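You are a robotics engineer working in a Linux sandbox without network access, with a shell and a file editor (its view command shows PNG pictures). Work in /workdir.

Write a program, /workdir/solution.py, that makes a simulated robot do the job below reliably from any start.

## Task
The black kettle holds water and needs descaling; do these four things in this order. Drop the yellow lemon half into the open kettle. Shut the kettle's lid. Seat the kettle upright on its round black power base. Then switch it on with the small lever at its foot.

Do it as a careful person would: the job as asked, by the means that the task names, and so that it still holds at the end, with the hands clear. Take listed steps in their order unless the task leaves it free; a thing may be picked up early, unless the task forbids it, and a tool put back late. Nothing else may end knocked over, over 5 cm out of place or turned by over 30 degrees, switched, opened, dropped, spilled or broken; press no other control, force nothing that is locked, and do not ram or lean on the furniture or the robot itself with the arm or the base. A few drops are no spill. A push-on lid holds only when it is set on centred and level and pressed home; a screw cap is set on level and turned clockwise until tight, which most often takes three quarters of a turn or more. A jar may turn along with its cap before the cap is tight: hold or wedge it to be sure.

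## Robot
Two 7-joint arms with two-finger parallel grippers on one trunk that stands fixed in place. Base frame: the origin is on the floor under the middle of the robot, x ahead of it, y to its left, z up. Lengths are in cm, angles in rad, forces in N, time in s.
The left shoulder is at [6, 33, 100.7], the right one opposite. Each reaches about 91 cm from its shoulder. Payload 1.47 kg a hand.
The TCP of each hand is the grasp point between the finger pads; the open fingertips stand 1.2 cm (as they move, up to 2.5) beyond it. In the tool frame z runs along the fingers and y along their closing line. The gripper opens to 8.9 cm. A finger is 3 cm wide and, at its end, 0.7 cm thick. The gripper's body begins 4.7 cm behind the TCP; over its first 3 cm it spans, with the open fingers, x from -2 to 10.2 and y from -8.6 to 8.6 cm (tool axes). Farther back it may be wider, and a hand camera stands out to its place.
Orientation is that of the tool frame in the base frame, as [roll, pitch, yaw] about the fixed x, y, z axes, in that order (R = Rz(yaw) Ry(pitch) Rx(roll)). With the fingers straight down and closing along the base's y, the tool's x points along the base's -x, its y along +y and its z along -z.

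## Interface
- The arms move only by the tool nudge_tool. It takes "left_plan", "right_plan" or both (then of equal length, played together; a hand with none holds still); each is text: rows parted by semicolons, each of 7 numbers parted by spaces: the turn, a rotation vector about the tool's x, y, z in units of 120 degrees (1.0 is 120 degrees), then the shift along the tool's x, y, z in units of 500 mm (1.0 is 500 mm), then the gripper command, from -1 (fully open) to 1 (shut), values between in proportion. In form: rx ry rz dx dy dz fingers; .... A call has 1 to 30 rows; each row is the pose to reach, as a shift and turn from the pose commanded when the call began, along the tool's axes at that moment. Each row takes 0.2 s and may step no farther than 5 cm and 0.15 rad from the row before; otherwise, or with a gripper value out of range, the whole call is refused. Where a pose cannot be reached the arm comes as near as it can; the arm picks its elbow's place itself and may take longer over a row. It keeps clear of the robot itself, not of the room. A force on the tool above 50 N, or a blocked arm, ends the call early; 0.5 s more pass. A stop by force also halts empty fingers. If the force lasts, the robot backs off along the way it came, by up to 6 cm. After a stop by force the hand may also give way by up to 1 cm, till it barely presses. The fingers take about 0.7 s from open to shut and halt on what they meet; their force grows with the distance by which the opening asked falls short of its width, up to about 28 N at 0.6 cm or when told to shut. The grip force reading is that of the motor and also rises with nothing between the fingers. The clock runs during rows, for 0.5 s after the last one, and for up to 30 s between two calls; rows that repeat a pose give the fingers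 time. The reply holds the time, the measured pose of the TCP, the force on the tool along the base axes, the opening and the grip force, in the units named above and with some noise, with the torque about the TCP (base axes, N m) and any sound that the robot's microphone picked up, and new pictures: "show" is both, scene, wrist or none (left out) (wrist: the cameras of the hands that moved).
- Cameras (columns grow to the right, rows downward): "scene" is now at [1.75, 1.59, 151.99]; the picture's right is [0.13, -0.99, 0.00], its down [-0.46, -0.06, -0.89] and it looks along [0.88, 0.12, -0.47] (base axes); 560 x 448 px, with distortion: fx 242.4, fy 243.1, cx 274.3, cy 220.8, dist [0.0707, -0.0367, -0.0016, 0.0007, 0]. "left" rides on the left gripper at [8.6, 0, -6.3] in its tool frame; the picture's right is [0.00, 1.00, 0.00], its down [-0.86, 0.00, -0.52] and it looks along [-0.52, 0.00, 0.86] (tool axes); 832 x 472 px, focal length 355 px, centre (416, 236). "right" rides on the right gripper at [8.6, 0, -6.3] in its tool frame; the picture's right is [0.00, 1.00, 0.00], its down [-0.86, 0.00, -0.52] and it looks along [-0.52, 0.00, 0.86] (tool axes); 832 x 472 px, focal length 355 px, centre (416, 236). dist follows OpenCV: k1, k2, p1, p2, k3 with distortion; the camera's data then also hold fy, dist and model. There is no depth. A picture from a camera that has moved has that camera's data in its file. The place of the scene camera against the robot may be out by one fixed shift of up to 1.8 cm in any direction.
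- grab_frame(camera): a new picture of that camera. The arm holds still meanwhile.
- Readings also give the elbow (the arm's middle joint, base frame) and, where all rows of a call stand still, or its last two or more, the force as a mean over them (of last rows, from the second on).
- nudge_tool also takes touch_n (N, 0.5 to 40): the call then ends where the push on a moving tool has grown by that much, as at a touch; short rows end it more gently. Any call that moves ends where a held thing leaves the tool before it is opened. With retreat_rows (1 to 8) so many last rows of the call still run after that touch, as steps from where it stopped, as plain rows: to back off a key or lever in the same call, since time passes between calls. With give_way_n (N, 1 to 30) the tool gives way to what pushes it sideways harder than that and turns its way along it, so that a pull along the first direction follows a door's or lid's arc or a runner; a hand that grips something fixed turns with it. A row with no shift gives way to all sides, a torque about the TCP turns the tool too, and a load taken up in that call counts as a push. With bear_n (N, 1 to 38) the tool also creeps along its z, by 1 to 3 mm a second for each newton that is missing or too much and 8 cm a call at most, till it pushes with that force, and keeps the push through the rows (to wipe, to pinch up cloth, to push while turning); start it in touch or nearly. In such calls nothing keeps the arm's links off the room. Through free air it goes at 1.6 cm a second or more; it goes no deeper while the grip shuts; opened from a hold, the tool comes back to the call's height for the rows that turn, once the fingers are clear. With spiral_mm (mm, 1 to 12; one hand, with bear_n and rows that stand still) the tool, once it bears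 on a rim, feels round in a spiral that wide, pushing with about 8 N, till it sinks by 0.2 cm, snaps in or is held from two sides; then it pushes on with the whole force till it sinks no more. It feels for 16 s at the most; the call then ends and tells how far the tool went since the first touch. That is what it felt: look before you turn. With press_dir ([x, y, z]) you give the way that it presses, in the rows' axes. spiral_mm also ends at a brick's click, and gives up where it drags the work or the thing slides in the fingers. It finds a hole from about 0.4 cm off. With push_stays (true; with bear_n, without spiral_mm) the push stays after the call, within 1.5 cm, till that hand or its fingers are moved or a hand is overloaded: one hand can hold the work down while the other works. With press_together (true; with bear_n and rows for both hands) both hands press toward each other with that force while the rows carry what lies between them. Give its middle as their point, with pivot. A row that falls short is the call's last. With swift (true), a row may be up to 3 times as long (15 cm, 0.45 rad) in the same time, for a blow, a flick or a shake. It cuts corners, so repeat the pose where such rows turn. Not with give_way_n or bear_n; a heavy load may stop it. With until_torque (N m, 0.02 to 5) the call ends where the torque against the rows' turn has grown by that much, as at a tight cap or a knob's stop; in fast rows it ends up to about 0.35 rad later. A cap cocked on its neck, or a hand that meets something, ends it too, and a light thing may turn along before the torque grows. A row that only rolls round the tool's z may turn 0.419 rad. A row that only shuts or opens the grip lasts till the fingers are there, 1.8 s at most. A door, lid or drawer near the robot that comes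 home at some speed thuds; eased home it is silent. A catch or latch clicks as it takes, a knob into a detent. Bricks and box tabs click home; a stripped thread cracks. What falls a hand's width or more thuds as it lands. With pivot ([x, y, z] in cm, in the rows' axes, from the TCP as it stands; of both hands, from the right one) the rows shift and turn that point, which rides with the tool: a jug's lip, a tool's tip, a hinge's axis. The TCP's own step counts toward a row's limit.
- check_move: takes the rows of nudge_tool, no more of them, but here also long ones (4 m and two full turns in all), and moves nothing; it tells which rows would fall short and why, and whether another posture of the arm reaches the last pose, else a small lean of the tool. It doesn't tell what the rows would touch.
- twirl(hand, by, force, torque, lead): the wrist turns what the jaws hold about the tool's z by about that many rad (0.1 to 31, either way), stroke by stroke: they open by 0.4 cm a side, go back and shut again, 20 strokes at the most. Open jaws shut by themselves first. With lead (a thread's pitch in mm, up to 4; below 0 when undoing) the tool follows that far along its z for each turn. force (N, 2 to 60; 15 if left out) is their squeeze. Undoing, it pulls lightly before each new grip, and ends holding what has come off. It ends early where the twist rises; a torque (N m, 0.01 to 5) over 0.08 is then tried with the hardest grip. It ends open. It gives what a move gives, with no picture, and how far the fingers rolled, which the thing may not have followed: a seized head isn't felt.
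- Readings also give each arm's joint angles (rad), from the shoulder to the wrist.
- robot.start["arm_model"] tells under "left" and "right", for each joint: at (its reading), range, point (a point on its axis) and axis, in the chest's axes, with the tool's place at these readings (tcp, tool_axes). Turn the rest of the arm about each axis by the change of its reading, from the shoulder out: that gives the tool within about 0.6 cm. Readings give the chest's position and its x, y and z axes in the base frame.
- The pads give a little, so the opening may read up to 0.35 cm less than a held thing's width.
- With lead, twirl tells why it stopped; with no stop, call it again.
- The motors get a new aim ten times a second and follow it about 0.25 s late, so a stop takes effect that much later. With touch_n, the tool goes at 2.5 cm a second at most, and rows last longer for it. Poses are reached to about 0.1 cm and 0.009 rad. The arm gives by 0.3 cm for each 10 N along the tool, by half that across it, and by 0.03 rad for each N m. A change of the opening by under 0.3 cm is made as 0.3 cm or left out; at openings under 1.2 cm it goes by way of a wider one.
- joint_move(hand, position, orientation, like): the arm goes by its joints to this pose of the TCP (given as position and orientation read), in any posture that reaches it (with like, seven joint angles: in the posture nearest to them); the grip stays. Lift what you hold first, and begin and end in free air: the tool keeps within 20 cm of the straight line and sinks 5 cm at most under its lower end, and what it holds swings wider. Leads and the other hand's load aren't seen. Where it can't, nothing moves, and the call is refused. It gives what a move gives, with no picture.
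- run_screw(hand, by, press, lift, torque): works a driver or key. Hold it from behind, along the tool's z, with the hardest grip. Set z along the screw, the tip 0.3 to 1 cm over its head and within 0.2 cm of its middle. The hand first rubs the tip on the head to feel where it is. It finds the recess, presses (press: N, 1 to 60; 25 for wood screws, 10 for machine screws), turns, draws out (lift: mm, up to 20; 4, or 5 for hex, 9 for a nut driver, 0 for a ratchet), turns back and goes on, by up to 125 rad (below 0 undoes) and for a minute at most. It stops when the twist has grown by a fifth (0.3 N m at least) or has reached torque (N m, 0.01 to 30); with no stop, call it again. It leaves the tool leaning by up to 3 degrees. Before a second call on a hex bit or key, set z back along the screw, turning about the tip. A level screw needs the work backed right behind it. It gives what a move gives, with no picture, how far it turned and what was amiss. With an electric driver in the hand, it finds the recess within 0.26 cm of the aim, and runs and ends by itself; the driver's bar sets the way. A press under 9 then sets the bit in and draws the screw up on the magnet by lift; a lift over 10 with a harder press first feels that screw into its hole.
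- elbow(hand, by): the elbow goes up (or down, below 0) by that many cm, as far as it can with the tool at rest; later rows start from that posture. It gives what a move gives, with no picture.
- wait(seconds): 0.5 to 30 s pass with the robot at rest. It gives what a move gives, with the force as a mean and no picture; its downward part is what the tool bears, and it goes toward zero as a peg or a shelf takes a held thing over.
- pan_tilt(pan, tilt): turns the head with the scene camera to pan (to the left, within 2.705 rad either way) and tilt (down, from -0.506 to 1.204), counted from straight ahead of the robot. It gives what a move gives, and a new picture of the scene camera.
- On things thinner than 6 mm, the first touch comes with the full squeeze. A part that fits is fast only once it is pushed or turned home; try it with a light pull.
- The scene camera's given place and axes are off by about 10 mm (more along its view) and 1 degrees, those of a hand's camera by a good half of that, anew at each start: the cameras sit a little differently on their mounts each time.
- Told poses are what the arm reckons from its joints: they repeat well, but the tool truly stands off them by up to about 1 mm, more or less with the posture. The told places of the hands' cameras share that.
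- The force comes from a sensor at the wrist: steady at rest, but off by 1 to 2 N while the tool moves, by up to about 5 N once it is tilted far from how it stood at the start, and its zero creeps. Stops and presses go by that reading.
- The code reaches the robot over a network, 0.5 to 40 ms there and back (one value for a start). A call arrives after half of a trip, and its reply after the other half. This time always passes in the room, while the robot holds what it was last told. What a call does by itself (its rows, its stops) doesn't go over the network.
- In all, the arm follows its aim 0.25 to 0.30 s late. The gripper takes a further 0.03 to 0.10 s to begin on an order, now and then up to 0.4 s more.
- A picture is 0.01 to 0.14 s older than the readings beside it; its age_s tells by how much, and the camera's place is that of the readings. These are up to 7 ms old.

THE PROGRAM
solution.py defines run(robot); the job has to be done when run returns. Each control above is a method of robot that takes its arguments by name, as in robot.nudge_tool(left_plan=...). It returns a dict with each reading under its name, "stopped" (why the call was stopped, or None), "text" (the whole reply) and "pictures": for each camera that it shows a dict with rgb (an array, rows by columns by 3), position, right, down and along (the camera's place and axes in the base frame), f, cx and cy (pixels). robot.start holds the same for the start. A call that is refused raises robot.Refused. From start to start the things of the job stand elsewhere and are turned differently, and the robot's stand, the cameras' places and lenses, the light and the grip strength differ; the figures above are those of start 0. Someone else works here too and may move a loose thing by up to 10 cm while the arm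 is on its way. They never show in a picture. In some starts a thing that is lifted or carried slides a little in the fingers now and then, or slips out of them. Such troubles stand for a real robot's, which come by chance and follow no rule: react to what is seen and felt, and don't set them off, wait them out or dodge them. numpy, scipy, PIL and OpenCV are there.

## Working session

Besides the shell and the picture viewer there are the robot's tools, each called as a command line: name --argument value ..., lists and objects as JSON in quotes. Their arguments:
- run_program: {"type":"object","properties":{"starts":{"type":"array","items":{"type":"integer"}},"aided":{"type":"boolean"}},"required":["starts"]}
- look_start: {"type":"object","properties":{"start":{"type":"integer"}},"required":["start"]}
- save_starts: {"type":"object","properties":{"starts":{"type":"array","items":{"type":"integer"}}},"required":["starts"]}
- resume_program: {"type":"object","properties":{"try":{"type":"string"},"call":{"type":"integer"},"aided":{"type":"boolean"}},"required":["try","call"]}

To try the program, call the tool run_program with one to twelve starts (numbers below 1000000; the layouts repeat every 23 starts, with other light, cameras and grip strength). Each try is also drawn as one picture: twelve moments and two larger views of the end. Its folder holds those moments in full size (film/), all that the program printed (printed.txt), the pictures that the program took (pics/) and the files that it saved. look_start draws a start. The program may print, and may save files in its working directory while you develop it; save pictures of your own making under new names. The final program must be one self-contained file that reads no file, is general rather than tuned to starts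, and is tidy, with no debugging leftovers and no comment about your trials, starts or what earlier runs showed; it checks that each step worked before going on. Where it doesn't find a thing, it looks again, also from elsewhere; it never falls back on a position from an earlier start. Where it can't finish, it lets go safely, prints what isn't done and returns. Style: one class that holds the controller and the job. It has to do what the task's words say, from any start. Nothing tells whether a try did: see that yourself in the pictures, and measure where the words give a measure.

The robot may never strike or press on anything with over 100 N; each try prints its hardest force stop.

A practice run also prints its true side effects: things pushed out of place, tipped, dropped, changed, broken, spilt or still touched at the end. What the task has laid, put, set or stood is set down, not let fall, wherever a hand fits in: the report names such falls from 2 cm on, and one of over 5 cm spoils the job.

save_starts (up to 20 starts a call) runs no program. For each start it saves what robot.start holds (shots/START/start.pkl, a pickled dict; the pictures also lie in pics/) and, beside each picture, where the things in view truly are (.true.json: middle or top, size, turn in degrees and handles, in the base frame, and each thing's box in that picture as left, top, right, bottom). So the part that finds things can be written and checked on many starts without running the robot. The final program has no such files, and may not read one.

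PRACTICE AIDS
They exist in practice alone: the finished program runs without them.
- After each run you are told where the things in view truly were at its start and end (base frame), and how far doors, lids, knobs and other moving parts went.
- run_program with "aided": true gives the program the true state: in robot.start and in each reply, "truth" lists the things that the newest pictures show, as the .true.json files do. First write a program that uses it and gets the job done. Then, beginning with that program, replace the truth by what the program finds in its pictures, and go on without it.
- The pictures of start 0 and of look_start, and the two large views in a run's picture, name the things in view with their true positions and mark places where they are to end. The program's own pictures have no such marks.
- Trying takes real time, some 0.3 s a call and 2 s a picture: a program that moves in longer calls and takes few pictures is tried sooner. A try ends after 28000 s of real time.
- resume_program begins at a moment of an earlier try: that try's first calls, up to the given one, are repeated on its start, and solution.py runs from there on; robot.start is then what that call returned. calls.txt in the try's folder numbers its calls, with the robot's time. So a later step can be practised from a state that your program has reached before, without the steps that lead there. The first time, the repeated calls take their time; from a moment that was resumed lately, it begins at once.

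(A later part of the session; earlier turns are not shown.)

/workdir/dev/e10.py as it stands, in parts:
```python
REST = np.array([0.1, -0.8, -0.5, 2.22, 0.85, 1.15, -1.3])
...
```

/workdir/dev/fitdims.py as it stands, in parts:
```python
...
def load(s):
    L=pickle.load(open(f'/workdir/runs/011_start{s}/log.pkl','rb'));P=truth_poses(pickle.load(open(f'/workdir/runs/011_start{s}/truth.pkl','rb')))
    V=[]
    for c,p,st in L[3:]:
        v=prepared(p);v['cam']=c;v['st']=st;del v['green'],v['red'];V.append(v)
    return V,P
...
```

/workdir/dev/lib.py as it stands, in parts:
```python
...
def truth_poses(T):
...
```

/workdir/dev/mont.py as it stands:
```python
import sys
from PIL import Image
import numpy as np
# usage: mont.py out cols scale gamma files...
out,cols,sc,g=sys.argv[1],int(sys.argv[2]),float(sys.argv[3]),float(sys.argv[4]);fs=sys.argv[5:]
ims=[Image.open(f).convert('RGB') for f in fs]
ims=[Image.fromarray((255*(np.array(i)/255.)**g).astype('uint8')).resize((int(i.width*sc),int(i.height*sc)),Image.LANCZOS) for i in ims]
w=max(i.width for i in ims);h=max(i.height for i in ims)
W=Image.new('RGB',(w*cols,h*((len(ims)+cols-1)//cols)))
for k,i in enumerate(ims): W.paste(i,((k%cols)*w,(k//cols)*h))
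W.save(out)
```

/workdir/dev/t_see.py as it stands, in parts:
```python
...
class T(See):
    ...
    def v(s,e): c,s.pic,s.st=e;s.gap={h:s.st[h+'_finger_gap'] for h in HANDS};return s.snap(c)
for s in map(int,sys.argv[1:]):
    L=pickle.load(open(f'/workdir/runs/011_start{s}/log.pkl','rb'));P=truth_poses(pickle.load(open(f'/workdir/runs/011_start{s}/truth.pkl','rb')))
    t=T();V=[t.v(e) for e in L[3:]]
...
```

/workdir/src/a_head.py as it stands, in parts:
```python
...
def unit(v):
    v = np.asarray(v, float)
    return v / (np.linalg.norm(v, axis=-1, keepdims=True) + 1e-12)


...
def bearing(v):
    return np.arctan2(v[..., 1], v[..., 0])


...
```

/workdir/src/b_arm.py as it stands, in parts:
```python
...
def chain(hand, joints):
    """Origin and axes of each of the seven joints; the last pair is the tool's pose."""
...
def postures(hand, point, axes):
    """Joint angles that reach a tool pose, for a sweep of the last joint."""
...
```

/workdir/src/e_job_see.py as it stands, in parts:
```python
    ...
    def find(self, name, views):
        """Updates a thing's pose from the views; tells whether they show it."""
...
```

```bash
cd /workdir && cat dev/e10.py dev/e7.py dev/e5.py dev/e6.py; ls runs/011_start3 runs/011_start3/pics; cat runs/012_start3/printed.txt | head -30
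```

```text
REST = np.array([0.1, -0.8, -0.5, 2.22, 0.85, 1.15, -1.3])
def run(robot):
    b=Bot(robot);h='right'
    def go(q,tag=''):
        p,R,_,_=fk(h,q);q0=b.q(h);t=b.st['clock']
        try:
            r=b.up(robot.joint_move(hand=h,position=[float(v) for v in p],orientation=Rot.from_matrix(R).as_euler('xyz').tolist(),like=[float(v) for v in q]))
            print(tag,'like',q,'got',b.q(h),'dev %.2f leg %.2f t %.1f'%(np.abs(b.q(h)-q).max(),np.abs(q-q0).max(),b.st['clock']-t),b.snd[-1:] if 0 else '')
        except robot.Refused as e: print(tag,'refused',q,e)
    q0=b.q(h)
    for f in(.25,.5,.75,1,1,1): go(q0+(REST-q0)*f,'a')
    p,R,_,_=fk(h,REST);Q=ik(h,p,R,73);Q=Q[(Q[:,5]>0)&(Q[:,1]<0)&(np.abs(Q[:,0])<1.3)&(Q[:,1]>-1.2)];Q=Q[np.argsort(Q[:,0])]
    for q in list(Q)+list(Q[::-2]): go(q,'b')
    q=np.array([0,.1,0,1.4,.5,.9,-.5]);q0=b.q(h)
    for f in(.33,.66,1): go(q0+(q-q0)*f,'c')
    p,R,_,_=fk(h,q);Q=ik(h,p,R,49);Q=Q[(fk(h,Q)[2][:,2]>118)]
    for i in range(14):
        d=np.abs(Q-b.q(h)).max(1);d[d<.12]=9;j=d.argmin();go(Q[j],'d');Q=np.delete(Q,j,0)
def run(robot):
    b=Bot(robot)
    def jq(h,q):
        p,R,_,_=fk(h,np.array(q));t=b.st['clock'];b.jmove(h,p,R,like=q);print(np.array(q),b.q(h),b.st['clock']-t,b.st['stopped'])
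    b.jmove('left',[30,50,135],tool(0,.6))
    jq('right',[0.,0,0,1.2,0,1.3,0]);jq('right',[0.,.6,0,1.0,0,0,0])
    b.up(robot.pan_tilt(pan=-.8,tilt=.3))
    b.view('left',[35,-33,130],-np.pi/2,0.1,70)
    jq('right',[0.,.6,0,1.37,np.pi/2,0,0]);b.up(robot.grab_frame(camera='scene'));b.up(robot.grab_frame(camera='left'))
    jq('right',[0.,.6,np.pi/2,0.1,0,0,0]);b.up(robot.grab_frame(camera='scene'));b.up(robot.grab_frame(camera='left'))
    jq('right',[-1.57,0,0,1.57,0,0,0]);b.up(robot.pan_tilt(pan=-1.4,tilt=.6))
    jq('right',[0.,0,0,1.57,0,0,0]);b.up(robot.grab_frame(camera='scene'))
    b.view('left',[20,0,130],-1.9,0.3,45)
    Q=np.array([.5,.3,.3,1.6,0,0,0]);p=np.array([55,-5,135.])
    for roll in(0,np.pi/2):
        b.jmove('right',p,tool(0,0,roll));b.view('left',p-[8,0,0],-np.pi/2,0.0,35)
        for g in(4.5,0,8.9):
            b.fingers('right',gapcmd(g));b.up(robot.grab_frame(camera='left'));b.up(robot.grab_frame(camera='right'))
    b.save()
def run(robot):
    b=Bot(robot);Z=np.array([0,0,1.])
    K,y=b.kettle();U=np.array([np.cos(y),np.sin(y),0]);V=np.cross(Z,U)
    b.jmove('right',[30,-45,135],tool(0,.6))
    h='left';L=np.array(b.truth['lemon half']['centre']);L[2]=93.3
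    R=tool(-.1,.7);b.jmove(h,L-R[:,2]*8+Z*20,R);b.move(h,L-R[:,2]*8);b.up(robot.grab_frame(camera=h))
    b.move(h,L,step=1.5,touch_n=8);b.tr(h,'at lemon');b.up(robot.grab_frame(camera=h));b.fingers(h,gapcmd(4.8),5);b.tr(h,'grip');print(b.truth['lemon half'])
    b.move(h,L+Z*28);b.tr(h,'lift');b.up(robot.grab_frame(camera=h));print(b.truth['lemon half'])
    R=tool(-.7,.7);b.move(h,K+Z*27-U*2,R);b.move(h,K+Z*23.5-U*1,R,touch_n=8);b.tr(h,'over');b.up(robot.grab_frame(camera=h))
    b.fingers(h,gapcmd(7.5),5);b.tr(h,'drop');b.up(robot.grab_frame(camera=h));print(b.truth['lemon half'])
    b.move(h,K+Z*33-U*8,tool(-.7,.9));b.up(robot.grab_frame(camera=h));print(b.truth['lemon half'])
    b.jmove(h,[40,40,125],tool(-.6,.2))
    h='right';b.fingers(h,1)
    R=tool(y+np.pi-.3,.5)
    def lid(a,d,n):
        a=np.radians(a);return K+U*(6.25-d*np.cos(a)+n*np.sin(a))+Z*(19.9+d*np.sin(a)+n*np.cos(a))+V*3.2
    tip=R[:,2]*2.4
    b.jmove(h,lid(82,9,7)-tip,R);b.tr(h,'pre')
    for a in(72,62,52,42,32,22,12):
        b.move(h,lid(a,9,.9)-tip,step=1.5);b.tr(h,'lid %d'%a);b.move(h,lid(a,9,3)-tip,step=1.5);b.up(robot.wait(seconds=2));b.tr(h,'   free')
        if b.truth['kettle lid']['now']<2:break
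    b.move(h,K+U*22+Z*30);b.fingers(h,gapcmd(8))
    b.up(robot.grab_frame(camera='left'))
    K,y=b.kettle();U=np.array([np.cos(y),np.sin(y),0])
    R=tool(y+np.pi/2,.1,.6);G=K+U*12.55+Z*12+R[:,2]*.7
    b.move(h,G-R[:,2]*8+Z*18,R);b.move(h,G-R[:,2]*8,R);b.move(h,G,step=2,touch_n=6);b.fingers(h,1,6);b.tr(h,'grip')
    b.move(h,G+Z*6,R,step=1);b.tr(h,'lift6')
    B=np.array(b.truth['kettle base']['top']);d=B-K
    b.move(h,G+d+Z*4,R,step=2);b.move(h,G+d+Z*2.5,R,step=2);b.tr(h,'over');b.up(robot.grab_frame(camera='left'));b.up(robot.grab_frame(camera=h))
    for k in(1,.5,0,-.4,-.8):
        b.move(h,G+d+Z*k,R,step=.5);b.tr(h,'down %.1f'%k)
        if b.st[h+'_ft_force'][2]>-2:break
    b.fingers(h,gapcmd(8),6);b.move(h,G+d-R[:,2]*10,step=2);b.tr(h,'back');print(b.truth);b.up(robot.grab_frame(camera='left'))
    b.move(h,G+d-R[:,2]*16+Z*5);b.fingers(h,1)
    s=b.truth['kettle switch'];S=np.array(s['handles'][0]);R=tool(.5,.7);tip=R[:,2]*2.4-R[:,0]*1.3
    b.move(h,S+Z*6-tip-[3,0,0],R);b.up(robot.grab_frame(camera=h))
    for k in(2,1,.5,0,-.4,-.8,-1.2,-1.6):
        b.move(h,S+Z*k-tip,R,step=1);b.tr(h,'sw %.1f'%k);print('      ',b.truth['kettle switch']['now'])
        if b.st[h+'_ft_force'][2]>12:break
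    b.move(h,S+Z*6-tip-[3,0,0],R);b.up(robot.grab_frame(camera=h));b.up(robot.grab_frame(camera='left'));b.up(robot.wait(seconds=10));b.tr(h,'end');print(b.truth)
    b.up(robot.grab_frame(camera='left'))
    b.save()
def run(robot):
    b=Bot(robot);Z=np.array([0,0,1.]);h='right';b.grip[h]=1
    b.up(robot.grab_frame(camera='scene'))
    K=np.array([58.62,10.26,91]);y=np.radians(-94);U=np.array([np.cos(y),np.sin(y),0])
    R=tool(y+np.pi/2,.1,.6);G=K+U*12.55+Z*12+R[:,2]*.7
    B=np.array([79.2,-.8,92.7]);d=B-K
    b.move(h,G+d+Z*4,R,step=2);b.move(h,G+d+Z*2.5,R,step=2);b.tr(h,'over');b.up(robot.grab_frame(camera='left'));b.up(robot.grab_frame(camera=h))
    for k in(1,.5,0,-.4,-.8,-1.2):
        b.move(h,G+d+Z*k,R,step=.5);b.tr(h,'down %.1f'%k)
        if b.st[h+'_ft_force'][2]>-2:break
    b.fingers(h,gapcmd(8),6);b.move(h,G+d-R[:,2]*10,step=2);b.tr(h,'back');print(b.truth);b.up(robot.grab_frame(camera='left'))
    b.move(h,G+d-R[:,2]*16+Z*5);b.fingers(h,1)
    s=b.truth['kettle switch'];S=np.array(s['handles'][0]);R=tool(.5,.7);tip=R[:,2]*2.4-R[:,0]*1.3
    b.move(h,S+Z*6-tip-[3,0,0],R);b.up(robot.grab_frame(camera=h))
    for k in(2,1,.5,0,-.4,-.8,-1.2,-1.6):
        b.move(h,S+Z*k-tip,R,step=1);b.tr(h,'sw %.1f'%k);print('      ',b.truth['kettle switch']['now'])
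        if b.st[h+'_ft_force'][2]>12:break
    b.move(h,S+Z*6-tip-[3,0,0],R);b.up(robot.grab_frame(camera=h));b.up(robot.grab_frame(camera='left'));b.up(robot.wait(seconds=30));b.tr(h,'end');print(b.truth)
    b.up(robot.grab_frame(camera='left'))
    b.save()
runs/011_start3:
calls.txt
film
film.png
log.pkl
pics
printed.txt
solution.py
truth.pkl

runs/011_start3/pics:
000_left.json
000_left.png
000_right.json
000_right.png
000_scene.json
000_scene.png
006_scene.json
006_scene.png
007_left.json
007_left.png
008_right.json
008_right.png
010_left.json
010_left.png
012_left.json
012_left.png
017_right.json
017_right.png
019_right.json
019_right.png
a like [ 0.54 -0.36 -0.1   1.5   0.22  1.86 -2.14] got [ 0.56 -0.37 -0.11  1.5   0.21  1.86 -2.13] dev 0.02 leg 0.28 t 1.1 
a like [ 0.39 -0.51 -0.23  1.74  0.43  1.62 -1.86] got [ 0.38 -0.51 -0.23  1.74  0.43  1.63 -1.87] dev 0.01 leg 0.27 t 1.1 
a like [ 0.25 -0.66 -0.37  1.98  0.64  1.39 -1.58] got [ 0.22 -0.65 -0.36  1.98  0.65  1.39 -1.59] dev 0.02 leg 0.29 t 1.1 
a like [ 0.1  -0.8  -0.5   2.22  0.85  1.15 -1.3 ] got [-0.56 -0.64 -0.16  2.18  1.18  1.51 -1.49] dev 0.66 leg 0.29 t 1.6 
a like [ 0.1  -0.8  -0.5   2.22  0.85  1.15 -1.3 ] got [ 0.11 -0.8  -0.5   2.22  0.84  1.15 -1.29] dev 0.01 leg 0.66 t 1.6 
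a like [ 0.1  -0.8  -0.5   2.22  0.85  1.15 -1.3 ] got [ 0.11 -0.8  -0.5   2.22  0.84  1.15 -1.29] dev 0.01 leg 0.01 t 0.7 
b like [-1.02 -0.62  0.1   2.16  1.33  1.75 -1.56] got [-0.95 -0.62  0.06  2.17  1.31  1.71 -1.55] dev 0.07 leg 1.13 t 2.0 
b like [-0.47 -0.65 -0.21  2.18  1.14  1.47 -1.48] got [-0.43 -0.65 -0.24  2.18  1.13  1.45 -1.47] dev 0.04 leg 0.48 t 1.3 
b like [-0.15 -0.71 -0.39  2.2   1.    1.29 -1.39] got [-0.12 -0.72 -0.4   2.2   0.98  1.28 -1.39] dev 0.02 leg 0.29 t 1.2 
b like [ 0.08 -0.79 -0.49  2.22  0.87  1.16 -1.31] got [ 0.08 -0.79 -0.5   2.22  0.86  1.16 -1.31] dev 0.01 leg 0.20 t 1.0 
b like [ 0.24 -0.86 -0.56  2.23  0.75  1.07 -1.23] got [ 0.23 -0.86 -0.55  2.23  0.76  1.08 -1.24] dev 0.01 leg 0.15 t 0.9 
b like [ 0.36 -0.93 -0.6   2.25  0.63  1.   -1.15] got [ 0.36 -0.93 -0.6   2.25  0.63  1.   -1.15] dev 0.00 leg 0.14 t 1.0 
b like [ 0.47 -0.99 -0.64  2.26  0.52  0.94 -1.07] got [ 0.24 -0.86 -0.56  2.23  0.75  1.07 -1.23] dev 0.23 leg 0.11 t 0.9 
b like [ 0.55 -1.05 -0.66  2.27  0.41  0.9  -0.98] got [ 0.24 -0.86 -0.56  2.23  0.75  1.07 -1.23] dev 0.34 leg 0.34 t 0.8 
b like [ 0.63 -1.11 -0.68  2.27  0.3   0.87 -0.9 ] got [ 0.24 -0.86 -0.56  2.23  0.75  1.07 -1.23] dev 0.45 leg 0.45 t 0.8 
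b like [ 0.7  -1.17 -0.7   2.28  0.19  0.85 -0.82] got [ 0.24 -0.86 -0.56  2.23  0.75  1.07 -1.23] dev 0.56 leg 0.56 t 0.7 
b like [ 0.7  -1.17 -0.7   2.28  0.19  0.85 -0.82] got [ 0.24 -0.86 -0.56  2.23  0.75  1.07 -1.23] dev 0.56 leg 0.56 t 0.8 
b like [ 0.55 -1.05 -0.66  2.27  0.41  0.9  -0.98] got [ 0.24 -0.86 -0.56  2.23  0.75  1.07 -1.23] dev 0.34 leg 0.34 t 0.8 
b like [ 0.36 -0.93 -0.6   2.25  0.63  1.   -1.15] got [ 0.36 -0.93 -0.6   2.25  0.64  1.   -1.15] dev 0.01 leg 0.13 t 0.9 
b like [ 0.08 -0.79 -0.49  2.22  0.87  1.16 -1.31] got [ 0.09 -0.8  -0.49  2.22  0.86  1.16 -1.31] dev 0.01 leg 0.28 t 1.1 
b like [-0.47 -0.65 -0.21  2.18  1.14  1.47 -1.48] got [-0.44 -0.65 -0.23  2.19  1.13  1.45 -1.47] dev 0.04 leg 0.56 t 1.4 
c like [-0.29 -0.41 -0.16  1.93  0.92  1.27 -1.15] got [-0.31 -0.41 -0.14  1.93  0.93  1.27 -1.15] dev 0.02 leg 0.32 t 1.9 
c like [-0.15 -0.16 -0.08  1.67  0.71  1.09 -0.83] got [-0.14 -0.15 -0.08  1.67  0.71  1.09 -0.83] dev 0.01 leg 0.32 t 1.9 
c like [ 0.   0.1  0.   1.4  0.5  0.9 -0.5] got [-0.04  0.1   0.05  1.4   0.5   0.9  -0.5 ] dev 0.05 leg 0.33 t 1.1 
d like [-0.94  0.18  1.07  1.41  0.25  0.85 -0.37] got [-0.89  0.17  1.01  1.41  0.28  0.85 -0.38] dev 0.06 leg 1.02 t 2.0 
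d like [-1.12  0.3   1.36  1.42  0.03  0.83 -0.25] got [-1.11  0.28  1.33  1.42  0.06  0.83 -0.26] dev 0.03 leg 0.35 t 1.2 
d like [-1.17  0.42  1.52  1.42 -0.19  0.84 -0.12] got [-1.17  0.39  1.5   1.42 -0.16  0.84 -0.14] dev 0.03 leg 0.25 t 1.1 
d like [-1.16  0.55  1.63  1.41 -0.42  0.88  0.  ] got [-1.16  0.52  1.61  1.41 -0.38  0.87 -0.02] dev 0.04 leg 0.26 t 1.0 
d like [-1.12  0.7   1.76  1.39 -0.67  0.96  0.12] got [-1.13  0.67  1.73  1.39 -0.62  0.94  0.1 ] dev 0.05 leg 0.29 t 1.0 
d like [-1.04  0.9   1.92  1.36 -0.99  1.11  0.25] got [-1.06  0.86  1.89  1.36 -0.92  1.07  0.22] dev 0.06 leg 0.36 t 1.1 
```

```bash
cd /workdir && cat > /tmp/lay.py <<'E'
exec(open('/workdir/dev/lib.py').read())
for s in range(12):
    T=pickle.load(open(f'/workdir/runs/011_start{s}/truth.pkl','rb'));P=truth_poses(T)
    print(s,{k:np.round(v[[0,1,3]]*[1,1,57.3],0).tolist() for k,v in P.items()})
print(T)
E
python3 /tmp/lay.py; python3 dev/mont.py /tmp/m.png 4 0.75 1 shots/{0,1,2,3,4,5,6,7,8,9,10,11}/pics/*scene.png
```

```text
0 {'kettle': [75.0, -10.0, -179.0], 'base': [85.0, 6.0, 0.0], 'lemon': [60.0, 30.0, 0.0]}
1 {'kettle': [51.0, 17.0, -116.0], 'base': [79.0, -13.0, 0.0], 'lemon': [89.0, 31.0, 0.0]}
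2 {'kettle': [59.0, 10.0, -94.0], 'base': [79.0, -1.0, 0.0], 'lemon': [57.0, 25.0, 0.0]}
3 {'kettle': [60.0, 0.0, 82.0], 'base': [88.0, 14.0, 0.0], 'lemon': [57.0, 22.0, 0.0]}
4 {'kettle': [66.0, -11.0, -130.0], 'base': [94.0, 20.0, 0.0], 'lemon': [73.0, 10.0, 0.0]}
5 {'kettle': [58.0, -15.0, 89.0], 'base': [85.0, 1.0, 0.0], 'lemon': [71.0, 42.0, 0.0]}
6 {'kettle': [50.0, 9.0, -5.0], 'base': [73.0, -17.0, 0.0], 'lemon': [59.0, 35.0, 0.0]}
7 {'kettle': [78.0, -18.0, 8.0], 'base': [70.0, 6.0, 0.0], 'lemon': [79.0, 24.0, 0.0]}
8 {'kettle': [60.0, 2.0, -90.0], 'base': [90.0, -16.0, 0.0], 'lemon': [69.0, 29.0, 0.0]}
9 {'kettle': [78.0, -16.0, -66.0], 'base': [86.0, 9.0, 0.0], 'lemon': [57.0, 17.0, 0.0]}
10 {'kettle': [67.0, 11.0, -137.0], 'base': [90.0, -21.0, 0.0], 'lemon': [94.0, 21.0, 0.0]}
11 {'kettle': [60.0, -13.0, 96.0], 'base': [81.0, -13.0, 0.0], 'lemon': [69.0, 8.0, 0.0]}
{'lemon half': {'name': 'lemon half', 'centre': [69.4, 8.3, 93.0], 'size': [5.8, 5.5, 4.1], 'yaw': 90.0, 'tilt': 0, 'foot_top_z': [91.0, 95.1]}, 'kettle': {'name': 'kettle', 'centre': [59.3, -10.3, 100.8], 'size': [21.9, 15.6, 19.6], 'yaw': 96.0, 'tilt': 0, 'foot_top_z': [91.0, 110.6], 'handles': [[58.3, -1.0, 102.3]]}, 'kettle lid': {'name': 'kettle lid', 'centre': [59.0, -8.1, 116.6], 'handles': [[58.8, -6.0, 118.6]], 'moves': 'turns', 'axis': [-0.99, -0.1, 0.0], 'pivot': [59.0, -7.3, 110.9], 'now': 81.8, 'shut_open': [0.0, 82.0]}, 'kettle switch': {'name': 'kettle switch', 'centre': [68.6, -6.9, 93.2], 'handles': [[69.0, -6.6, 93.6]], 'moves': 'turns', 'axis': [-0.59, 0.81, 0.0], 'pivot': [65.4, -9.2, 93.2], 'now': 0.0, 'shut_open': [0.0, 14.0]}, 'sponge': {'name': 'sponge', 'centre': [64.8, 38.0, 92.6], 'corners': [[67.0, 33.0, 91.3], [68.5, 41.9, 91.3], [62.6, 42.9, 92.7], [61.1, 34.1, 93.9]],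 'top_z': 94.2}, 'kettle base': {'name': 'kettle base', 'top': [81.2, -12.6, 92.7], 'size': [2.0, 2.0], 'yaw': 178.0}}
```

View /tmp/m.png

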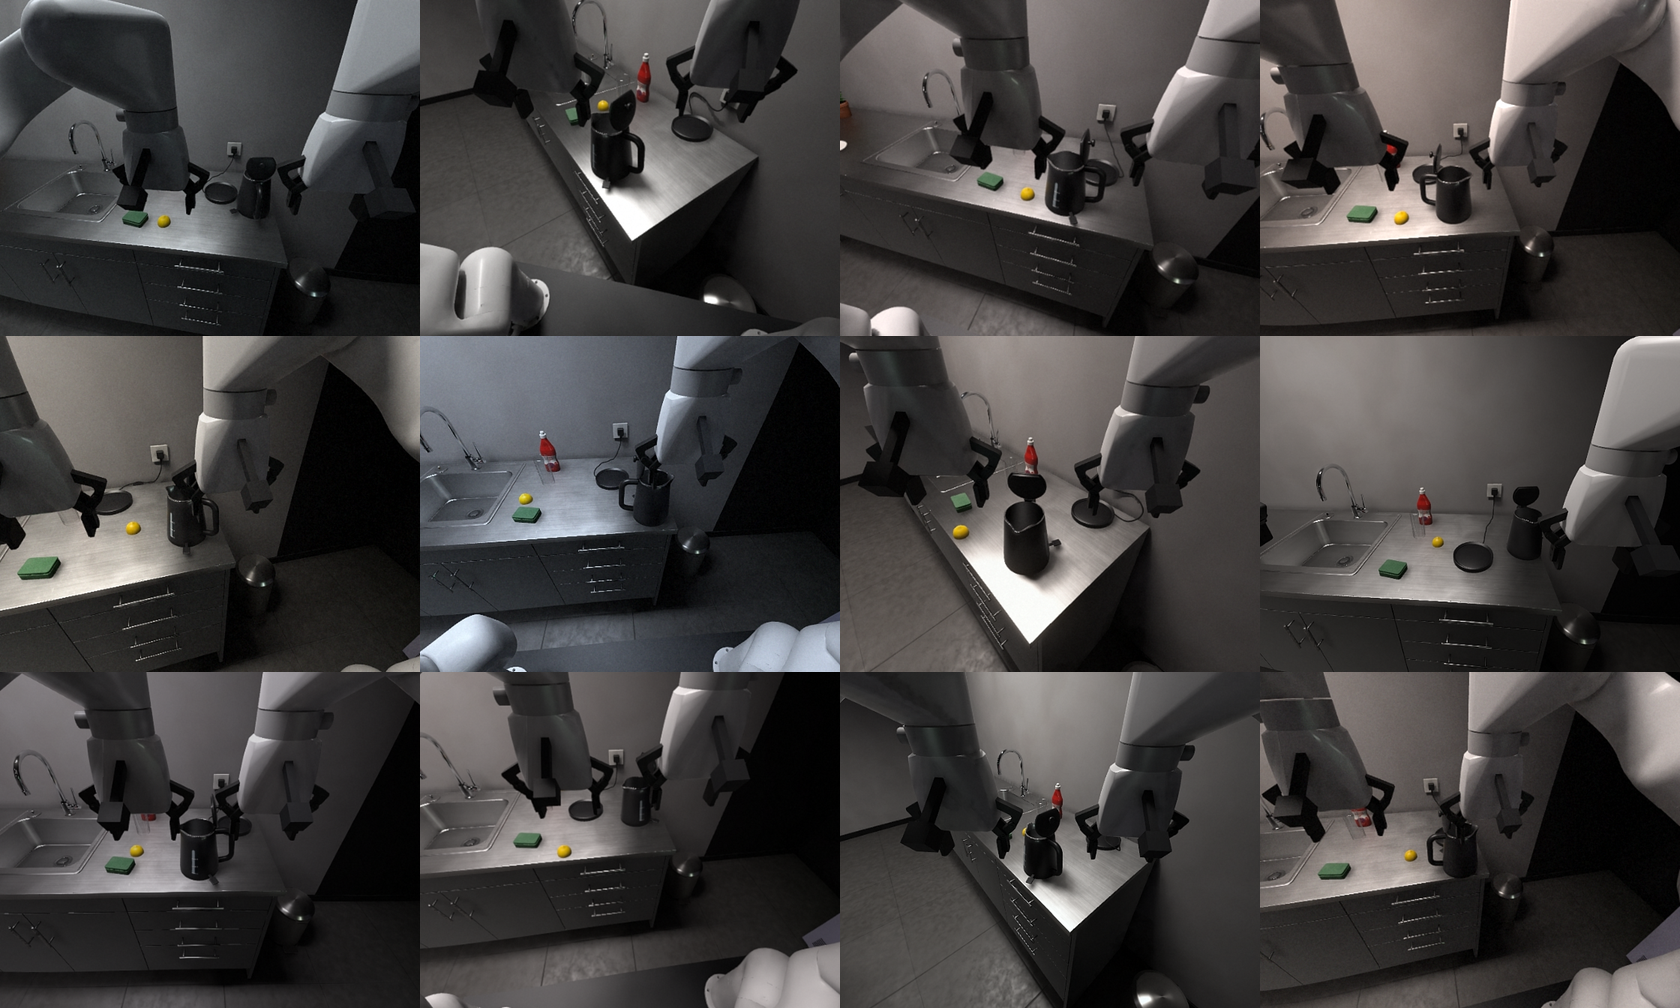

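```bash
cd /workdir && cat runs/005_start2/printed.txt | cut -c1-260 | head -60; echo; cat runs/007_start2/printed.txt | cut -c1-260 | head -40
```

```text
b30 in p [ 58.36  -3.01 102.95] rpy [30.1  0.2 -3.7] F [-1.4, 0.3, 1.5] M [0.01, 0.21, -0.05] gap 7.49 0.1 | [58.5, 6.4, 100.8] -94.0 tilt 0 foot 91.0 lid -0.0 []
  grip p [ 58.34  -3.06 102.92] rpy [28.4  0.1 -4. ] F [-1.3, 1.0, 1.2] M [-0.9, 0.22, -0.06] gap 4.45 22.2 | [58.5, 6.1, 100.8] -94.0 tilt 1 foot 90.9 lid -0.0 []
  lift6 p [ 58.41  -3.22 108.96] rpy [31.3  0.2 -4.1] F [-1.5, 0.3, -12.4] M [-1.49, 0.26, -0.04] gap 4.48 23.0 | [58.6, 6.1, 107.3] -94.0 tilt 3 foot 96.9 lid -0.0 []
  again p [ 58.4   -2.94 108.88] rpy [29.7 -1.5 -4. ] F [-1.8, 0.1, -12.4] M [-1.45, 0.15, 0.03] gap 4.6 23.2 | [58.1, 6.3, 106.7] -91.0 tilt 0 foot 96.8 lid -0.0 []
  back p [ 49.37  -2.35 103.04] rpy [30.1  1.  -4.1] F [-1.3, 0.1, 1.1] M [0.0, 0.16, -0.02] gap 7.52 0.2 | [58.4, 6.2, 100.8] -95.0 tilt 0 foot 91.0 lid -0.0 []
b20 in p [ 58.06  -3.12 102.91] rpy [20.  -0.1 -5.2] F [-1.7, 0.3, 1.1] M [0.01, 0.17, -0.03] gap 6.54 0.0 | [58.4, 6.2, 100.8] -95.0 tilt 0 foot 91.0 lid -0.0 []
  grip p [ 58.03  -3.11 102.89] rpy [18.9 -0.1 -5. ] F [-1.5, 0.4, 1.9] M [-0.72, 0.27, -0.03] gap 3.65 22.3 | [58.4, 6.1, 100.8] -95.0 tilt 0 foot 91.0 lid -0.0 []
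  lift6 p [ 58.05  -3.37 109.05] rpy [21.3  0.1 -5. ] F [-1.5, 0.1, -12.8] M [-1.42, 0.2, -0.01] gap 4.22 22.8 | [58.4, 5.6, 106.0] -95.0 tilt 4 foot 95.5 lid -0.0 []
  again p [ 58.09  -3.21 108.97] rpy [19.9 -1.2 -5. ] F [-1.5, 0.1, -12.5] M [-1.31, 0.19, 0.03] gap 4.37 22.8 | [58.2, 5.6, 105.4] -93.0 tilt 7 foot 94.3 lid -0.0 []
  back p [ 49.06  -2.32 102.52] rpy [20.   0.3 -4.8] F [-1.3, 0.4, 1.3] M [0.01, 0.18, -0.06] gap 6.54 0.1 | [58.3, 6.0, 100.8] -94.0 tilt 0 foot 91.0 lid -0.0 []
b0 in p [ 58.14  -3.28 103.05] rpy [-0.1 -0.1 -4.4] F [-1.8, 0.3, 1.3] M [0.01, 0.19, -0.03] gap 5.02 0.1 | [58.3, 6.0, 100.8] -94.0 tilt 0 foot 91.0 lid -0.0 []
  grip p [ 58.17  -3.31 103.04] rpy [-1.1 -0.2 -4.3] F [-2.0, 2.4, 1.7] M [-0.49, 0.21, -0.03] gap 2.36 23.1 | [58.3, 5.9, 100.8] -94.0 tilt 0 foot 91.0 lid -0.0 []
  lift6 p [ 58.18  -3.53 109.03] rpy [ 0.5  0.1 -4.2] F [-1.6, 0.2, -12.5] M [-1.19, 0.17, -0.01] gap 3.57 22.9 | [58.1, 4.4, 103.7] -94.0 tilt 17 foot 91.1 lid -0.0 []
  again p [ 58.16  -3.55 108.89] rpy [ 0.1 -0.6 -3.7] F [-1.4, 0.5, -10.9] M [-0.92, 0.18, -0.06] gap 3.53 22.5 | [58.5, 4.3, 103.4] -95.0 tilt 17 foot 90.5 lid -0.0 []
  back p [ 49.01  -2.6  101.89] rpy [ 0.2  0.1 -4.2] F [-1.6, 0.4, 1.3] M [0.01, 0.18, -0.05] gap 5.02 0.0 | [58.3, 5.7, 100.8] -94.0 tilt 0 foot 91.0 lid -0.0 []
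b25p25 in p [ 58.08  -3.71 102.83] rpy [24.7 24.8 -4.1] F [-1.1, 0.4, 1.1] M [-0.03, 0.08, -0.05] gap 6.99 0.1 | [58.3, 5.7, 100.8] -94.0 tilt 0 foot 91.0 lid -0.0 []
  grip p [ 58.1   -3.81 102.77] rpy [23.  25.2 -5. ] F [-2.3, -0.8, 1.2] M [-0.88, 0.37, -0.01] gap 3.99 21.7 | [58.2, 5.4, 100.9] -93.0 tilt 1 foot 90.9 lid -0.0 []
  lift6 p [ 58.03  -3.74 108.77] rpy [26.6 24.8 -3.3] F [-1.0, 0.5, -12.8] M [-1.53, 0.08, -0.07] gap 4.1 22.6 | [58.3, 5.5, 107.1] -94.0 tilt 3 foot 96.7 lid -0.0 []
  again p [ 58.18  -3.79 108.66] rpy [24.3 24.2 -4.3] F [-1.3, 0.6, -13.0] M [-1.52, 0.09, -0.07] gap 4.22 23.2 | [58.4, 5.4, 106.3] -94.0 tilt 1 foot 96.3 lid -0.0 []
  back p [ 49.95  -3.15 106.58] rpy [25.  25.1 -4. ] F [-1.3, 0.2, 1.1] M [-0.02, 0.05, -0.03] gap 6.99 0.1 | [58.5, 5.6, 100.8] -95.0 tilt 0 foot 91.0 lid -0.0 []
stopped stopped in row 4 (right hand): the force on the tool changed by as much as was asked; the commanded pose now lies on the row's line, as far along as the tool got
b10p45 in p [ 57.05  -3.78 103.54] rpy [10.4 45.2 -4.5] F [-1.0, 0.2, 0.6] M [-0.02, -0.04, -0.02] gap 5.47 0.1 | [58.6, 5.6, 100.8] -95.0 tilt 0 foot 91.0 lid -0.0 ['stopped in row 4 (right hand): the force on the tool changed by as muc']
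  grip p [ 57.01  -3.72 103.58] rpy [ 8.4 45.4 -6.2] F [-1.5, 0.6, 0.5] M [-0.88, 0.14, -0.04] gap 2.93 22.7 | [58.6, 5.3, 100.8] -95.0 tilt 1 foot 90.9 lid -0.0 []
  lift6 p [ 57.93  -3.89 108.74] rpy [ 9.9 45.  -4.9] F [-1.6, 0.4, -7.8] M [-0.74, 0.28, -0.11] gap 2.89 22.9 | [61.8, 3.7, 102.7] -101.0 tilt 12 foot 90.6 lid -0.0 []
stopped stopped in row 5 (right hand): the held thing left the tool; the commanded pose is now the measured one
  again p [ 57.94  -3.73 108.7 ] rpy [10.2 45.  -4.8] F [-0.6, 0.1, 0.8] M [-0.01, 0.01, -0.02] gap 0.0 17.7 | [62.6, -0.6, 100.8] -93.0 tilt 0 foot 91.0 lid -0.0 ['stopped in row 5 (right hand): the held thing left the tool; the comma']
  back p [ 51.69  -3.19 108.99] rpy [10.  45.1 -5.1] F [-0.5, 0.2, 0.4] M [-0.02, -0.02, -0.03] gap 5.47 0.0 | [63.6, 2.4, 100.8] -95.0 tilt 0 foot 91.0 lid -0.0 []
b25az+25 in p [ 63.23  -6.79 102.94] rpy [24.9  0.1 20.2] F [-1.7, 0.1, 1.4] M [-0.09, 0.2, -0.11] gap 6.99 0.0 | [63.6, 2.4, 100.8] -95.0 tilt 0 foot 91.0 lid -0.0 []
  grip p [ 63.2   -6.8  102.96] rpy [23.5 -0.2 19.8] F [-1.9, 0.2, 2.1] M [-0.8, -0.09, -0.09] gap 3.99 22.4 | [63.7, 2.3, 100.8] -94.0 tilt 0 foot 90.9 lid -0.0 []
  lift6 p [ 63.33  -7.03 109.39] rpy [25.9  0.  20.5] F [-3.5, -1.3, 2.1] M [-0.31, 0.18, -0.16] gap 2.28 23.4 | [67.1, 0.3, 104.1] -133.0 tilt 37 foot 89.2 lid -0.0 []
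  again p [ 63.25  -6.87 109.54] rpy [24.4 -1.1 19.4] F [-3.7, -2.3, 6.0] M [-0.24, 0.01, -0.14] gap 2.28 22.9 | [66.9, 0.1, 104.1] -133.0 tilt 36 foot 89.1 lid -0.0 []
  back p [ 54.89  -9.85 102.72] rpy [25.9  0.8 20.4] F [-1.8, 0.2, 1.1] M [-0.07, 0.14, -0.14] gap 6.99 0.1 | [63.4, 3.4, 100.8] -96.0 tilt 0 foot 91.0 lid -0.0 []
stopped stopped in row 4 (right hand): the force on the tool changed by as much as was asked; the commanded pose now lies on the row's line, as far along as the tool got
b25az-20 in p [ 62.05  -5.83 103.03] rpy [ 24.9  -0.3 -25.9] F [-1.5, 0.3, 0.8] M [0.06, 0.11, 0.04] gap 6.99 0.1 | [65.9, 3.4, 100.8] -89.0 tilt 0 foot 91.0 lid -0.0 ['stopped in row 4 (right hand): the force on the tool changed by as muc']
  grip p [ 62.04  -5.79 103.03] rpy [ 24.9  -0.3 -25.9] F [-1.7, 0.4, 1.0] M [0.07, 0.14, 0.04] gap 0.0 18.3 | [65.9, 3.4, 100.8] -89.0 tilt 0 foot 91.0 lid -0.0 []
  lift6 p [ 62.88  -6.13 108.91] rpy [ 25.2   0.2 -26. ] F [-1.5, 0.7, 1.3] M [0.08, 0.17, 0.0] gap 0.0 18.2 | [66.1, 3.4, 100.8] -88.0 tilt 0 foot 91.0 lid -0.0 []
  again p [ 62.88  -6.23 108.9 ] rpy [ 24.6  -0.3 -25.9] F [-1.6, 0.2, 1.6] M [0.12, 0.24, 0.07] gap 0.0 18.0 | [66.1, 3.4, 100.8] -88.0 tilt 0 foot 91.0 lid -0.0 []
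  back p [ 54.76  -2.18 102.98] rpy [ 25.2   0.2 -26. ] F [-1.3, 0.3, 1.3] M [0.09, 0.18, 0.03] gap 7.03 0.2 | [66.3, 3.7, 100.8] -86.0 tilt 0 foot 91.0 lid -0.0 []

over p [ 79.04 -13.4  107.18] rpy [34.1  5.6 -4.2] F [-1.1, 0.2, -12.7] M [-1.55, 0.2, -0.05] gap 4.9 22.5 | [78.9, -4.1, 105.3] -93.0 tilt 2 foot 95.1 lid -0.0 []
down 1.0 p [ 78.98 -13.32 105.64] rpy [34.6  5.9 -3.6] F [-1.7, 0.3, -13.1] M [-1.59, 0.17, -0.04] gap 4.9 22.0 | [78.8, -4.0, 103.8] -93.0 tilt 2 foot 93.5 lid -0.0 []
down 0.5 p [ 79.05 -13.35 105.17] rpy [34.4  6.  -4.2] F [-1.4, 0.4, -13.1] M [-1.58, 0.19, -0.05] gap 4.9 22.8 | [79.0, -4.1, 103.3] -94.0 tilt 2 foot 93.1 lid -0.0 []
down 0.0 p [ 79.02 -13.36 104.54] rpy [34.2  5.5 -3.8] F [-0.9, 0.3, -13.1] M [-1.59, 0.18, -0.05] gap 4.9 22.7 | [78.9, -4.1, 102.6] -93.0 tilt 2 foot 92.5 lid -0.0 []
down -0.4 p [ 79.02 -13.44 104.39] rpy [34.6  5.6 -3.8] F [-1.4, -0.2, -11.4] M [-1.55, 0.17, -0.06] gap 4.9 22.6 | [78.9, -4.1, 102.6] -93.0 tilt 2 foot 92.3 lid -0.0 []
down -0.8 p [ 79.03 -13.42 104.35] rpy [35.   5.5 -4. ] F [-1.5, -2.3, -3.2] M [-1.35, 0.2, -0.03] gap 4.9 22.8 | [78.9, -4.1, 102.6] -93.0 tilt 3 foot 92.3 lid -0.0 []
down -1.2 p [ 79.05 -13.5  104.28] rpy [35.3  5.1 -4.3] F [-2.0, -3.3, 4.6] M [-1.05, 0.26, -0.04] gap 4.86 22.1 | [78.8, -4.2, 102.6] -93.0 tilt 3 foot 92.2 lid -0.0 []
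back p [ 69.   -12.28 104.47] rpy [33.9  5.7 -4.1] F [-1.1, 0.3, 1.4] M [0.0, 0.18, -0.05] gap 8.06 0.1 | [78.9, -4.1, 102.4] -94.0 tilt 0 foot 92.6 lid -0.0 []
{'lemon half': {'name': 'lemon half', 'centre': [82.4, -0.7, 99.2], 'size': [5.8, 5.5, 4.1], 'yaw': 136.0, 'tilt': 2, 'foot_top_z': [97.0, 101.4]}, 'kettle': {'name': 'kettle', 'centre': [78.9, -4.1, 102.4], 'size': [21.9, 15.6, 19.6], 'yaw': -94.0, 'tilt': 0,
sw 2.0 p [67.65 -6.51 99.65] rpy [-0.2 40.1 28.6] F [-1.0, -0.2, 1.0] M [-0.05, -0.01, -0.05] gap 0.0 17.4 | [78.9, -4.1, 102.4] -94.0 tilt 0 foot 92.6 lid -0.0 []
       0.0
sw 1.0 p [67.79 -6.52 98.79] rpy [-0.2 40.  28.6] F [-1.0, 0.0, 1.0] M [-0.06, 0.0, -0.06] gap 0.0 18.4 | [78.9, -4.1, 102.4] -94.0 tilt 0 foot 92.6 lid -0.0 []
       0.0
sw 0.5 p [67.75 -6.41 98.22] rpy [ 0.6 40.4 29. ] F [-1.0, 0.3, 0.7] M [-0.07, -0.04, -0.09] gap 0.0 17.9 | [78.9, -4.1, 102.4] -94.0 tilt 0 foot 92.6 lid -0.0 []
       0.0
sw 0.0 p [67.66 -6.47 97.79] rpy [-0.2 40.  28.6] F [-1.3, -0.3, 1.5] M [-0.04, -0.04, -0.06] gap 0.0 16.3 | [78.9, -4.1, 102.4] -94.0 tilt 0 foot 92.6 lid -0.0 []
       0.4
sw -0.4 p [67.77 -6.45 97.29] rpy [-0.2 40.  28.6] F [-1.0, -0.2, 0.7] M [-0.02, -0.04, -0.04] gap 0.0 17.9 | [78.9, -4.1, 102.4] -94.0 tilt 0 foot 92.6 lid -0.0 ['heard: click']
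       14.0
sw -0.8 p [67.72 -6.52 96.96] rpy [-0.  40.5 28.5] F [-1.0, 0.1, 0.9] M [-0.07, -0.02, -0.07] gap 0.0 18.1 | [78.9, -4.1, 102.4] -94.0 tilt 0 foot 92.6 lid -0.0 []
       14.0
sw -1.2 p [67.72 -6.53 96.69] rpy [-0.3 39.9 28.4] F [-0.6, 0.0, 2.6] M [-0.08, -0.06, -0.09] gap 0.0 17.1 | [78.9, -4.1, 102.4] -94.0 tilt 0 foot 92.6 lid -0.0 []
       14.0
sw -1.6 p [67.72 -6.55 96.66] rpy [ 0.4 39.7 28.8] F [-2.3, -1.1, 9.8] M [-0.04, -0.07, -0.05] gap 0.0 16.8 | [78.9, -4.1, 102.4] -94.0 tilt 0 foot 92.6 lid -0.0 []
       14.0
end p [ 64.78  -6.36 103.15] rpy [-0.1 40.5 28.6] F [-1.0, 0.1, 0.6] M [-0.05, -0.04, -0.08] gap 0.0 17.9 | [78.9, -4.1, 102.4] -94.0 tilt 0 foot 92.6 lid -0.0 []
{'lemon half': {'name': 'lemon half', 'centre': [82.4, -0.7, 99.2], 'size': [5.8, 5.5, 4.1], 'yaw': 136.0, 'tilt': 2, 'foot_top_z': [97.0, 101.4]}, 'kettle': {'name': 'kettle', 'centre': [78.9, -4.1, 102.4], 'size': [21.9, 15.6, 19.6], 'yaw': -94.0, 'tilt': 0,
```

```bash
cd /workdir && cat > dev/scenes.py <<'E'
import sys;a=sys.argv;sys.argv=a[:1]
exec(open('/workdir/dev/t_see.py').read())
S={}
for s in range(12):
    L=pickle.load(open(f'/workdir/runs/011_start{s}/log.pkl','rb'));P=truth_poses(pickle.load(open(f'/workdir/runs/011_start{s}/truth.pkl','rb')))
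    t=T();V=[t.v(e) for e in L[3:6]]
    for n in('kettle','base','lemon','counter'): t.find(n,V)
    P['counter']=t.poses['counter'];S[s]=P;print(s,P['counter'][[0,1,3]],L[0][2]['left_joint angles'],L[0][2]['right_joint angles'])
pickle.dump(S,open('/workdir/dev/scenes.pkl','wb'))
E
OMP_NUM_THREADS=1 python3 dev/scenes.py
cat > /tmp/rest.py <<'E'
exec(open('/workdir/dev/lib.py').read())
def cam(q):
    o,a=chain('right',q);R=a[6];return o[6]+R@[8.6,0,-6.3],R@[-.517,0,.856],o,R
for q in (REST,np.array([-0.56,-0.64,-0.17,2.18,1.17,1.51,-1.49])):
    c,d,o,R=cam(q);print(c,d,c+d*(100-c[2])/d[2],o[[2,4,6]],R[:,1])
for campos,target in (((36,-39,138),(76,0,104)),((38,-41,138),(76,0,103)),((52,-16,150),(78,0,91)),((45,-40,130),(75,-35,95))):
  d=unit(np.array(target)-campos);R=aim(bearing(d),-np.arcsin(d[2])-.5435);p=campos-R@[8.6,0,-6.3]
  Q=postures('right',p,R);Q=Q[(Q[:,1]>-.75)&(Q[:,5]>0)&(np.abs(Q[:,0])<1.5)]
  print(campos,p)
  for q in Q[::2]: print('  ',q,chain('right',q)[0][[2,4]].ravel())
E
python3 /tmp/rest.py
```

```text
0 [ 48.22 -20.6    0.01] [0.892, -0.3, -0.129, 1.332, -0.044, 2.105, -2.396] [0.677, -0.218, 0.014, 1.176, 0.003, 2.182, -2.447]
1 [22.9   5.11 -0.78] [1.042, -0.49, -0.211, 1.461, -0.119, 2.157, -2.351] [0.784, -0.024, 0.037, 1.058, 0.0, 2.11, -2.32]
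2 [ 47.36 -20.2    0.  ] [0.785, -0.335, -0.068, 1.365, -0.026, 2.112, -2.436] [0.679, -0.147, 0.07, 1.192, 0.012, 2.096, -2.386]
3 [ 48.48 -25.05   0.01] [0.757, -0.267, -0.054, 1.215, -0.017, 2.192, -2.447] [0.684, -0.22, 0.035, 1.264, 0.01, 2.096, -2.421]
4 [ 48.43 -25.08  -0.  ] [0.681, -0.241, 0.03, 1.283, 0.007, 2.098, -2.429] [0.766, -0.284, -0.045, 1.321, -0.014, 2.103, -2.424]
5 [ 47.82 -25.06   0.  ] [-0.808, -0.304, 0.065, 1.339, 0.023, 2.107, 2.407] [0.661, -0.265, 0.033, 1.306, 0.007, 2.101, -2.443]
[ 39.72 -40.   138.88] [ 0.45  0.49 -0.75] [ 62.97 -14.25 100.  ] [[-11.47 -37.28 124.42]
 [ 19.88 -49.54 134.42]
 [ 41.9  -37.26 128.81]] [ 0.71 -0.7  -0.04]
[ 39.52 -40.2  138.96] [ 0.45  0.49 -0.74] [ 63.09 -14.45 100.  ] [[ -5.78 -26.66 127.29]
 [ 19.78 -49.18 135.81]
 [ 41.73 -37.46 128.9 ]] [ 0.71 -0.7  -0.04]
(36, -39, 138) [ 40.49 -34.62 129.38]
   [ 1.46  0.93 -2.74  2.46  1.89  2.21 -1.57] [ 10.41 -12.81 122.13  17.51 -46.41 129.47]
   [ 1.05  1.12 -2.59  2.5   2.23  2.54 -1.38] [ 20.66 -13.18 117.38  17.61 -46.51 127.99]
   [ 0.87  1.24 -2.53  2.53  2.51  2.67 -1.18] [ 25.29 -14.79 114.2   17.91 -46.82 126.56]
   [ 0.76  1.33 -2.47  2.56  2.78  2.74 -0.98] [ 28.16 -16.44 111.69  18.39 -47.33 125.24]
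   [ 0.67  1.4  -2.43  2.57  3.05  2.76 -0.79] [ 30.25 -18.11 109.45  19.05 -48.01 124.09]
   [ 0.55  1.52 -2.37  2.56 -2.83  2.74 -0.49] [ 32.71 -21.   106.06  20.3  -49.29 122.76]
   [ 0.45  1.61 -2.34  2.54 -2.56  2.69 -0.29] [ 34.11 -23.57 103.35  21.26 -50.28 122.18]
   [ 0.31  1.73 -2.36  2.51 -2.28  2.57 -0.1 ] [ 35.22 -27.4   99.68  22.28 -51.33 121.89]
   [ 0.04  1.95 -2.48  2.47 -1.96  2.3   0.1 ] [ 34.86 -34.95  93.69  23.32 -52.4  121.89]
(38, -41, 138) [ 42.19 -36.48 129.3 ]
   [-0.36 -0.7  -0.31  2.35  1.38  1.4  -1.67] [ -8.58 -29.25 126.38  19.88 -49.43 130.45]
   [ 1.02  1.01 -2.5   2.39  2.17  2.53 -1.48] [ 20.47 -15.51 119.95  19.86 -49.44 128.96]
   [ 0.83  1.15 -2.44  2.43  2.46  2.68 -1.28] [ 25.37 -16.76 116.42  20.05 -49.66 127.5 ]
   [ 0.72  1.25 -2.4   2.45  2.74  2.75 -1.08] [ 28.28 -18.15 113.71  20.45 -50.06 126.12]
   [ 0.64  1.33 -2.36  2.47  3.01  2.78 -0.88] [ 30.34 -19.59 111.36  21.05 -50.63 124.88]
   [ 0.52  1.44 -2.3   2.46 -2.88  2.77 -0.59] [ 32.73 -22.06 107.88  22.24 -51.78 123.38]
   [ 0.44  1.53 -2.28  2.44 -2.61  2.72 -0.39] [ 34.09 -24.24 105.19  23.2  -52.68 122.67]
   [ 0.32  1.66 -2.29  2.41 -2.33  2.62 -0.2 ] [ 35.23 -27.43 101.63  24.24 -53.65 122.24]
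   [ 0.11  1.86 -2.39  2.37 -2.01  2.39  0.  ] [ 35.38 -33.49  95.94  25.33 -54.66 122.09]
(52, -16, 150) [ 52.75 -15.54 139.38]
   [-1.48  0.71  2.41  1.65 -0.78  1.02  0.29] [ 10.91 -48.71 125.5   32.75 -30.44 146.07]
   [-0.98  1.03  2.5   1.6  -1.33  1.43  0.49] [ 21.43 -50.16 119.5   33.72 -31.46 146.56]
   [-0.75 -0.52  0.6   1.63  0.92  1.1  -0.69] [  0.14 -23.47 128.29  29.68 -24.06 147.26]
   [-0.12 -0.39  0.27  1.67  0.54  0.91 -0.49] [ -0.35 -30.82 129.7   29.96 -25.35 146.56]
   [ 0.46 -0.38 -0.13  1.69  0.21  0.84 -0.29] [  0.82 -36.3  129.83  30.43 -26.68 146.07]
   [ 0.93 -0.44 -0.44  1.69 -0.1   0.83 -0.1 ] [  2.92 -40.89 129.24  31.07 -28.   145.82]
   [ 1.31 -0.54 -0.64  1.68 -0.42  0.88  0.1 ] [  6.05 -45.01 127.94  31.85 -29.28 145.82]
   [ 1.25  1.11 -2.63  1.61  1.94  1.99 -0.79] [ 16.   -10.84 117.88  29.62 -23.46 147.69]
   [ 0.88  1.27 -2.81  1.65  2.42  2.29 -0.59] [ 24.33 -13.68 113.99  29.8  -24.7  146.88]
   [ 0.65  1.34 -2.91  1.68  2.77  2.4  -0.39] [ 28.47 -17.3  112.31  30.17 -26.01 146.28]
   [ 0.38  1.39 -3.02  1.69 -3.04  2.44 -0.1 ] [ 32.13 -23.19 111.05  31.07 -28.   145.82]
   [-0.22  1.36  2.94  1.63 -2.14  2.13  0.39] [ 33.13 -38.01 111.88  33.23 -30.97 146.28]
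(45, -40, 130) [ 48.31 -39.45 119.88]
   [ 1.3   1.45 -2.52  2.58  1.97  1.76 -1.28] [ 16.6   -6.26 108.35  23.28 -36.24 125.37]
   [ 0.93  1.73 -2.56  2.62  2.25  2.13 -1.08] [ 26.04 -10.99 100.52  22.96 -36.87 124.05]
   [ 0.69  1.88 -2.61  2.66  2.51  2.32 -0.88] [ 30.24 -16.36  96.06  22.71 -37.75 122.87]
   [ 0.51  1.99 -2.64  2.68  2.77  2.41 -0.69] [ 32.26 -21.24  93.06  22.57 -38.84 121.86]Traceback (most recent call last):
  File "/workdir/dev/scenes.py", line 8, in <module>
    P['counter']=t.poses['counter'];S[s]=P;print(s,P['counter'][[0,1,3]],L[0][2]['left_joint angles'],L[0][2]['right_joint angles'])
                 ~~~~~~~^^^^^^^^^^^
KeyError: 'counter'
```

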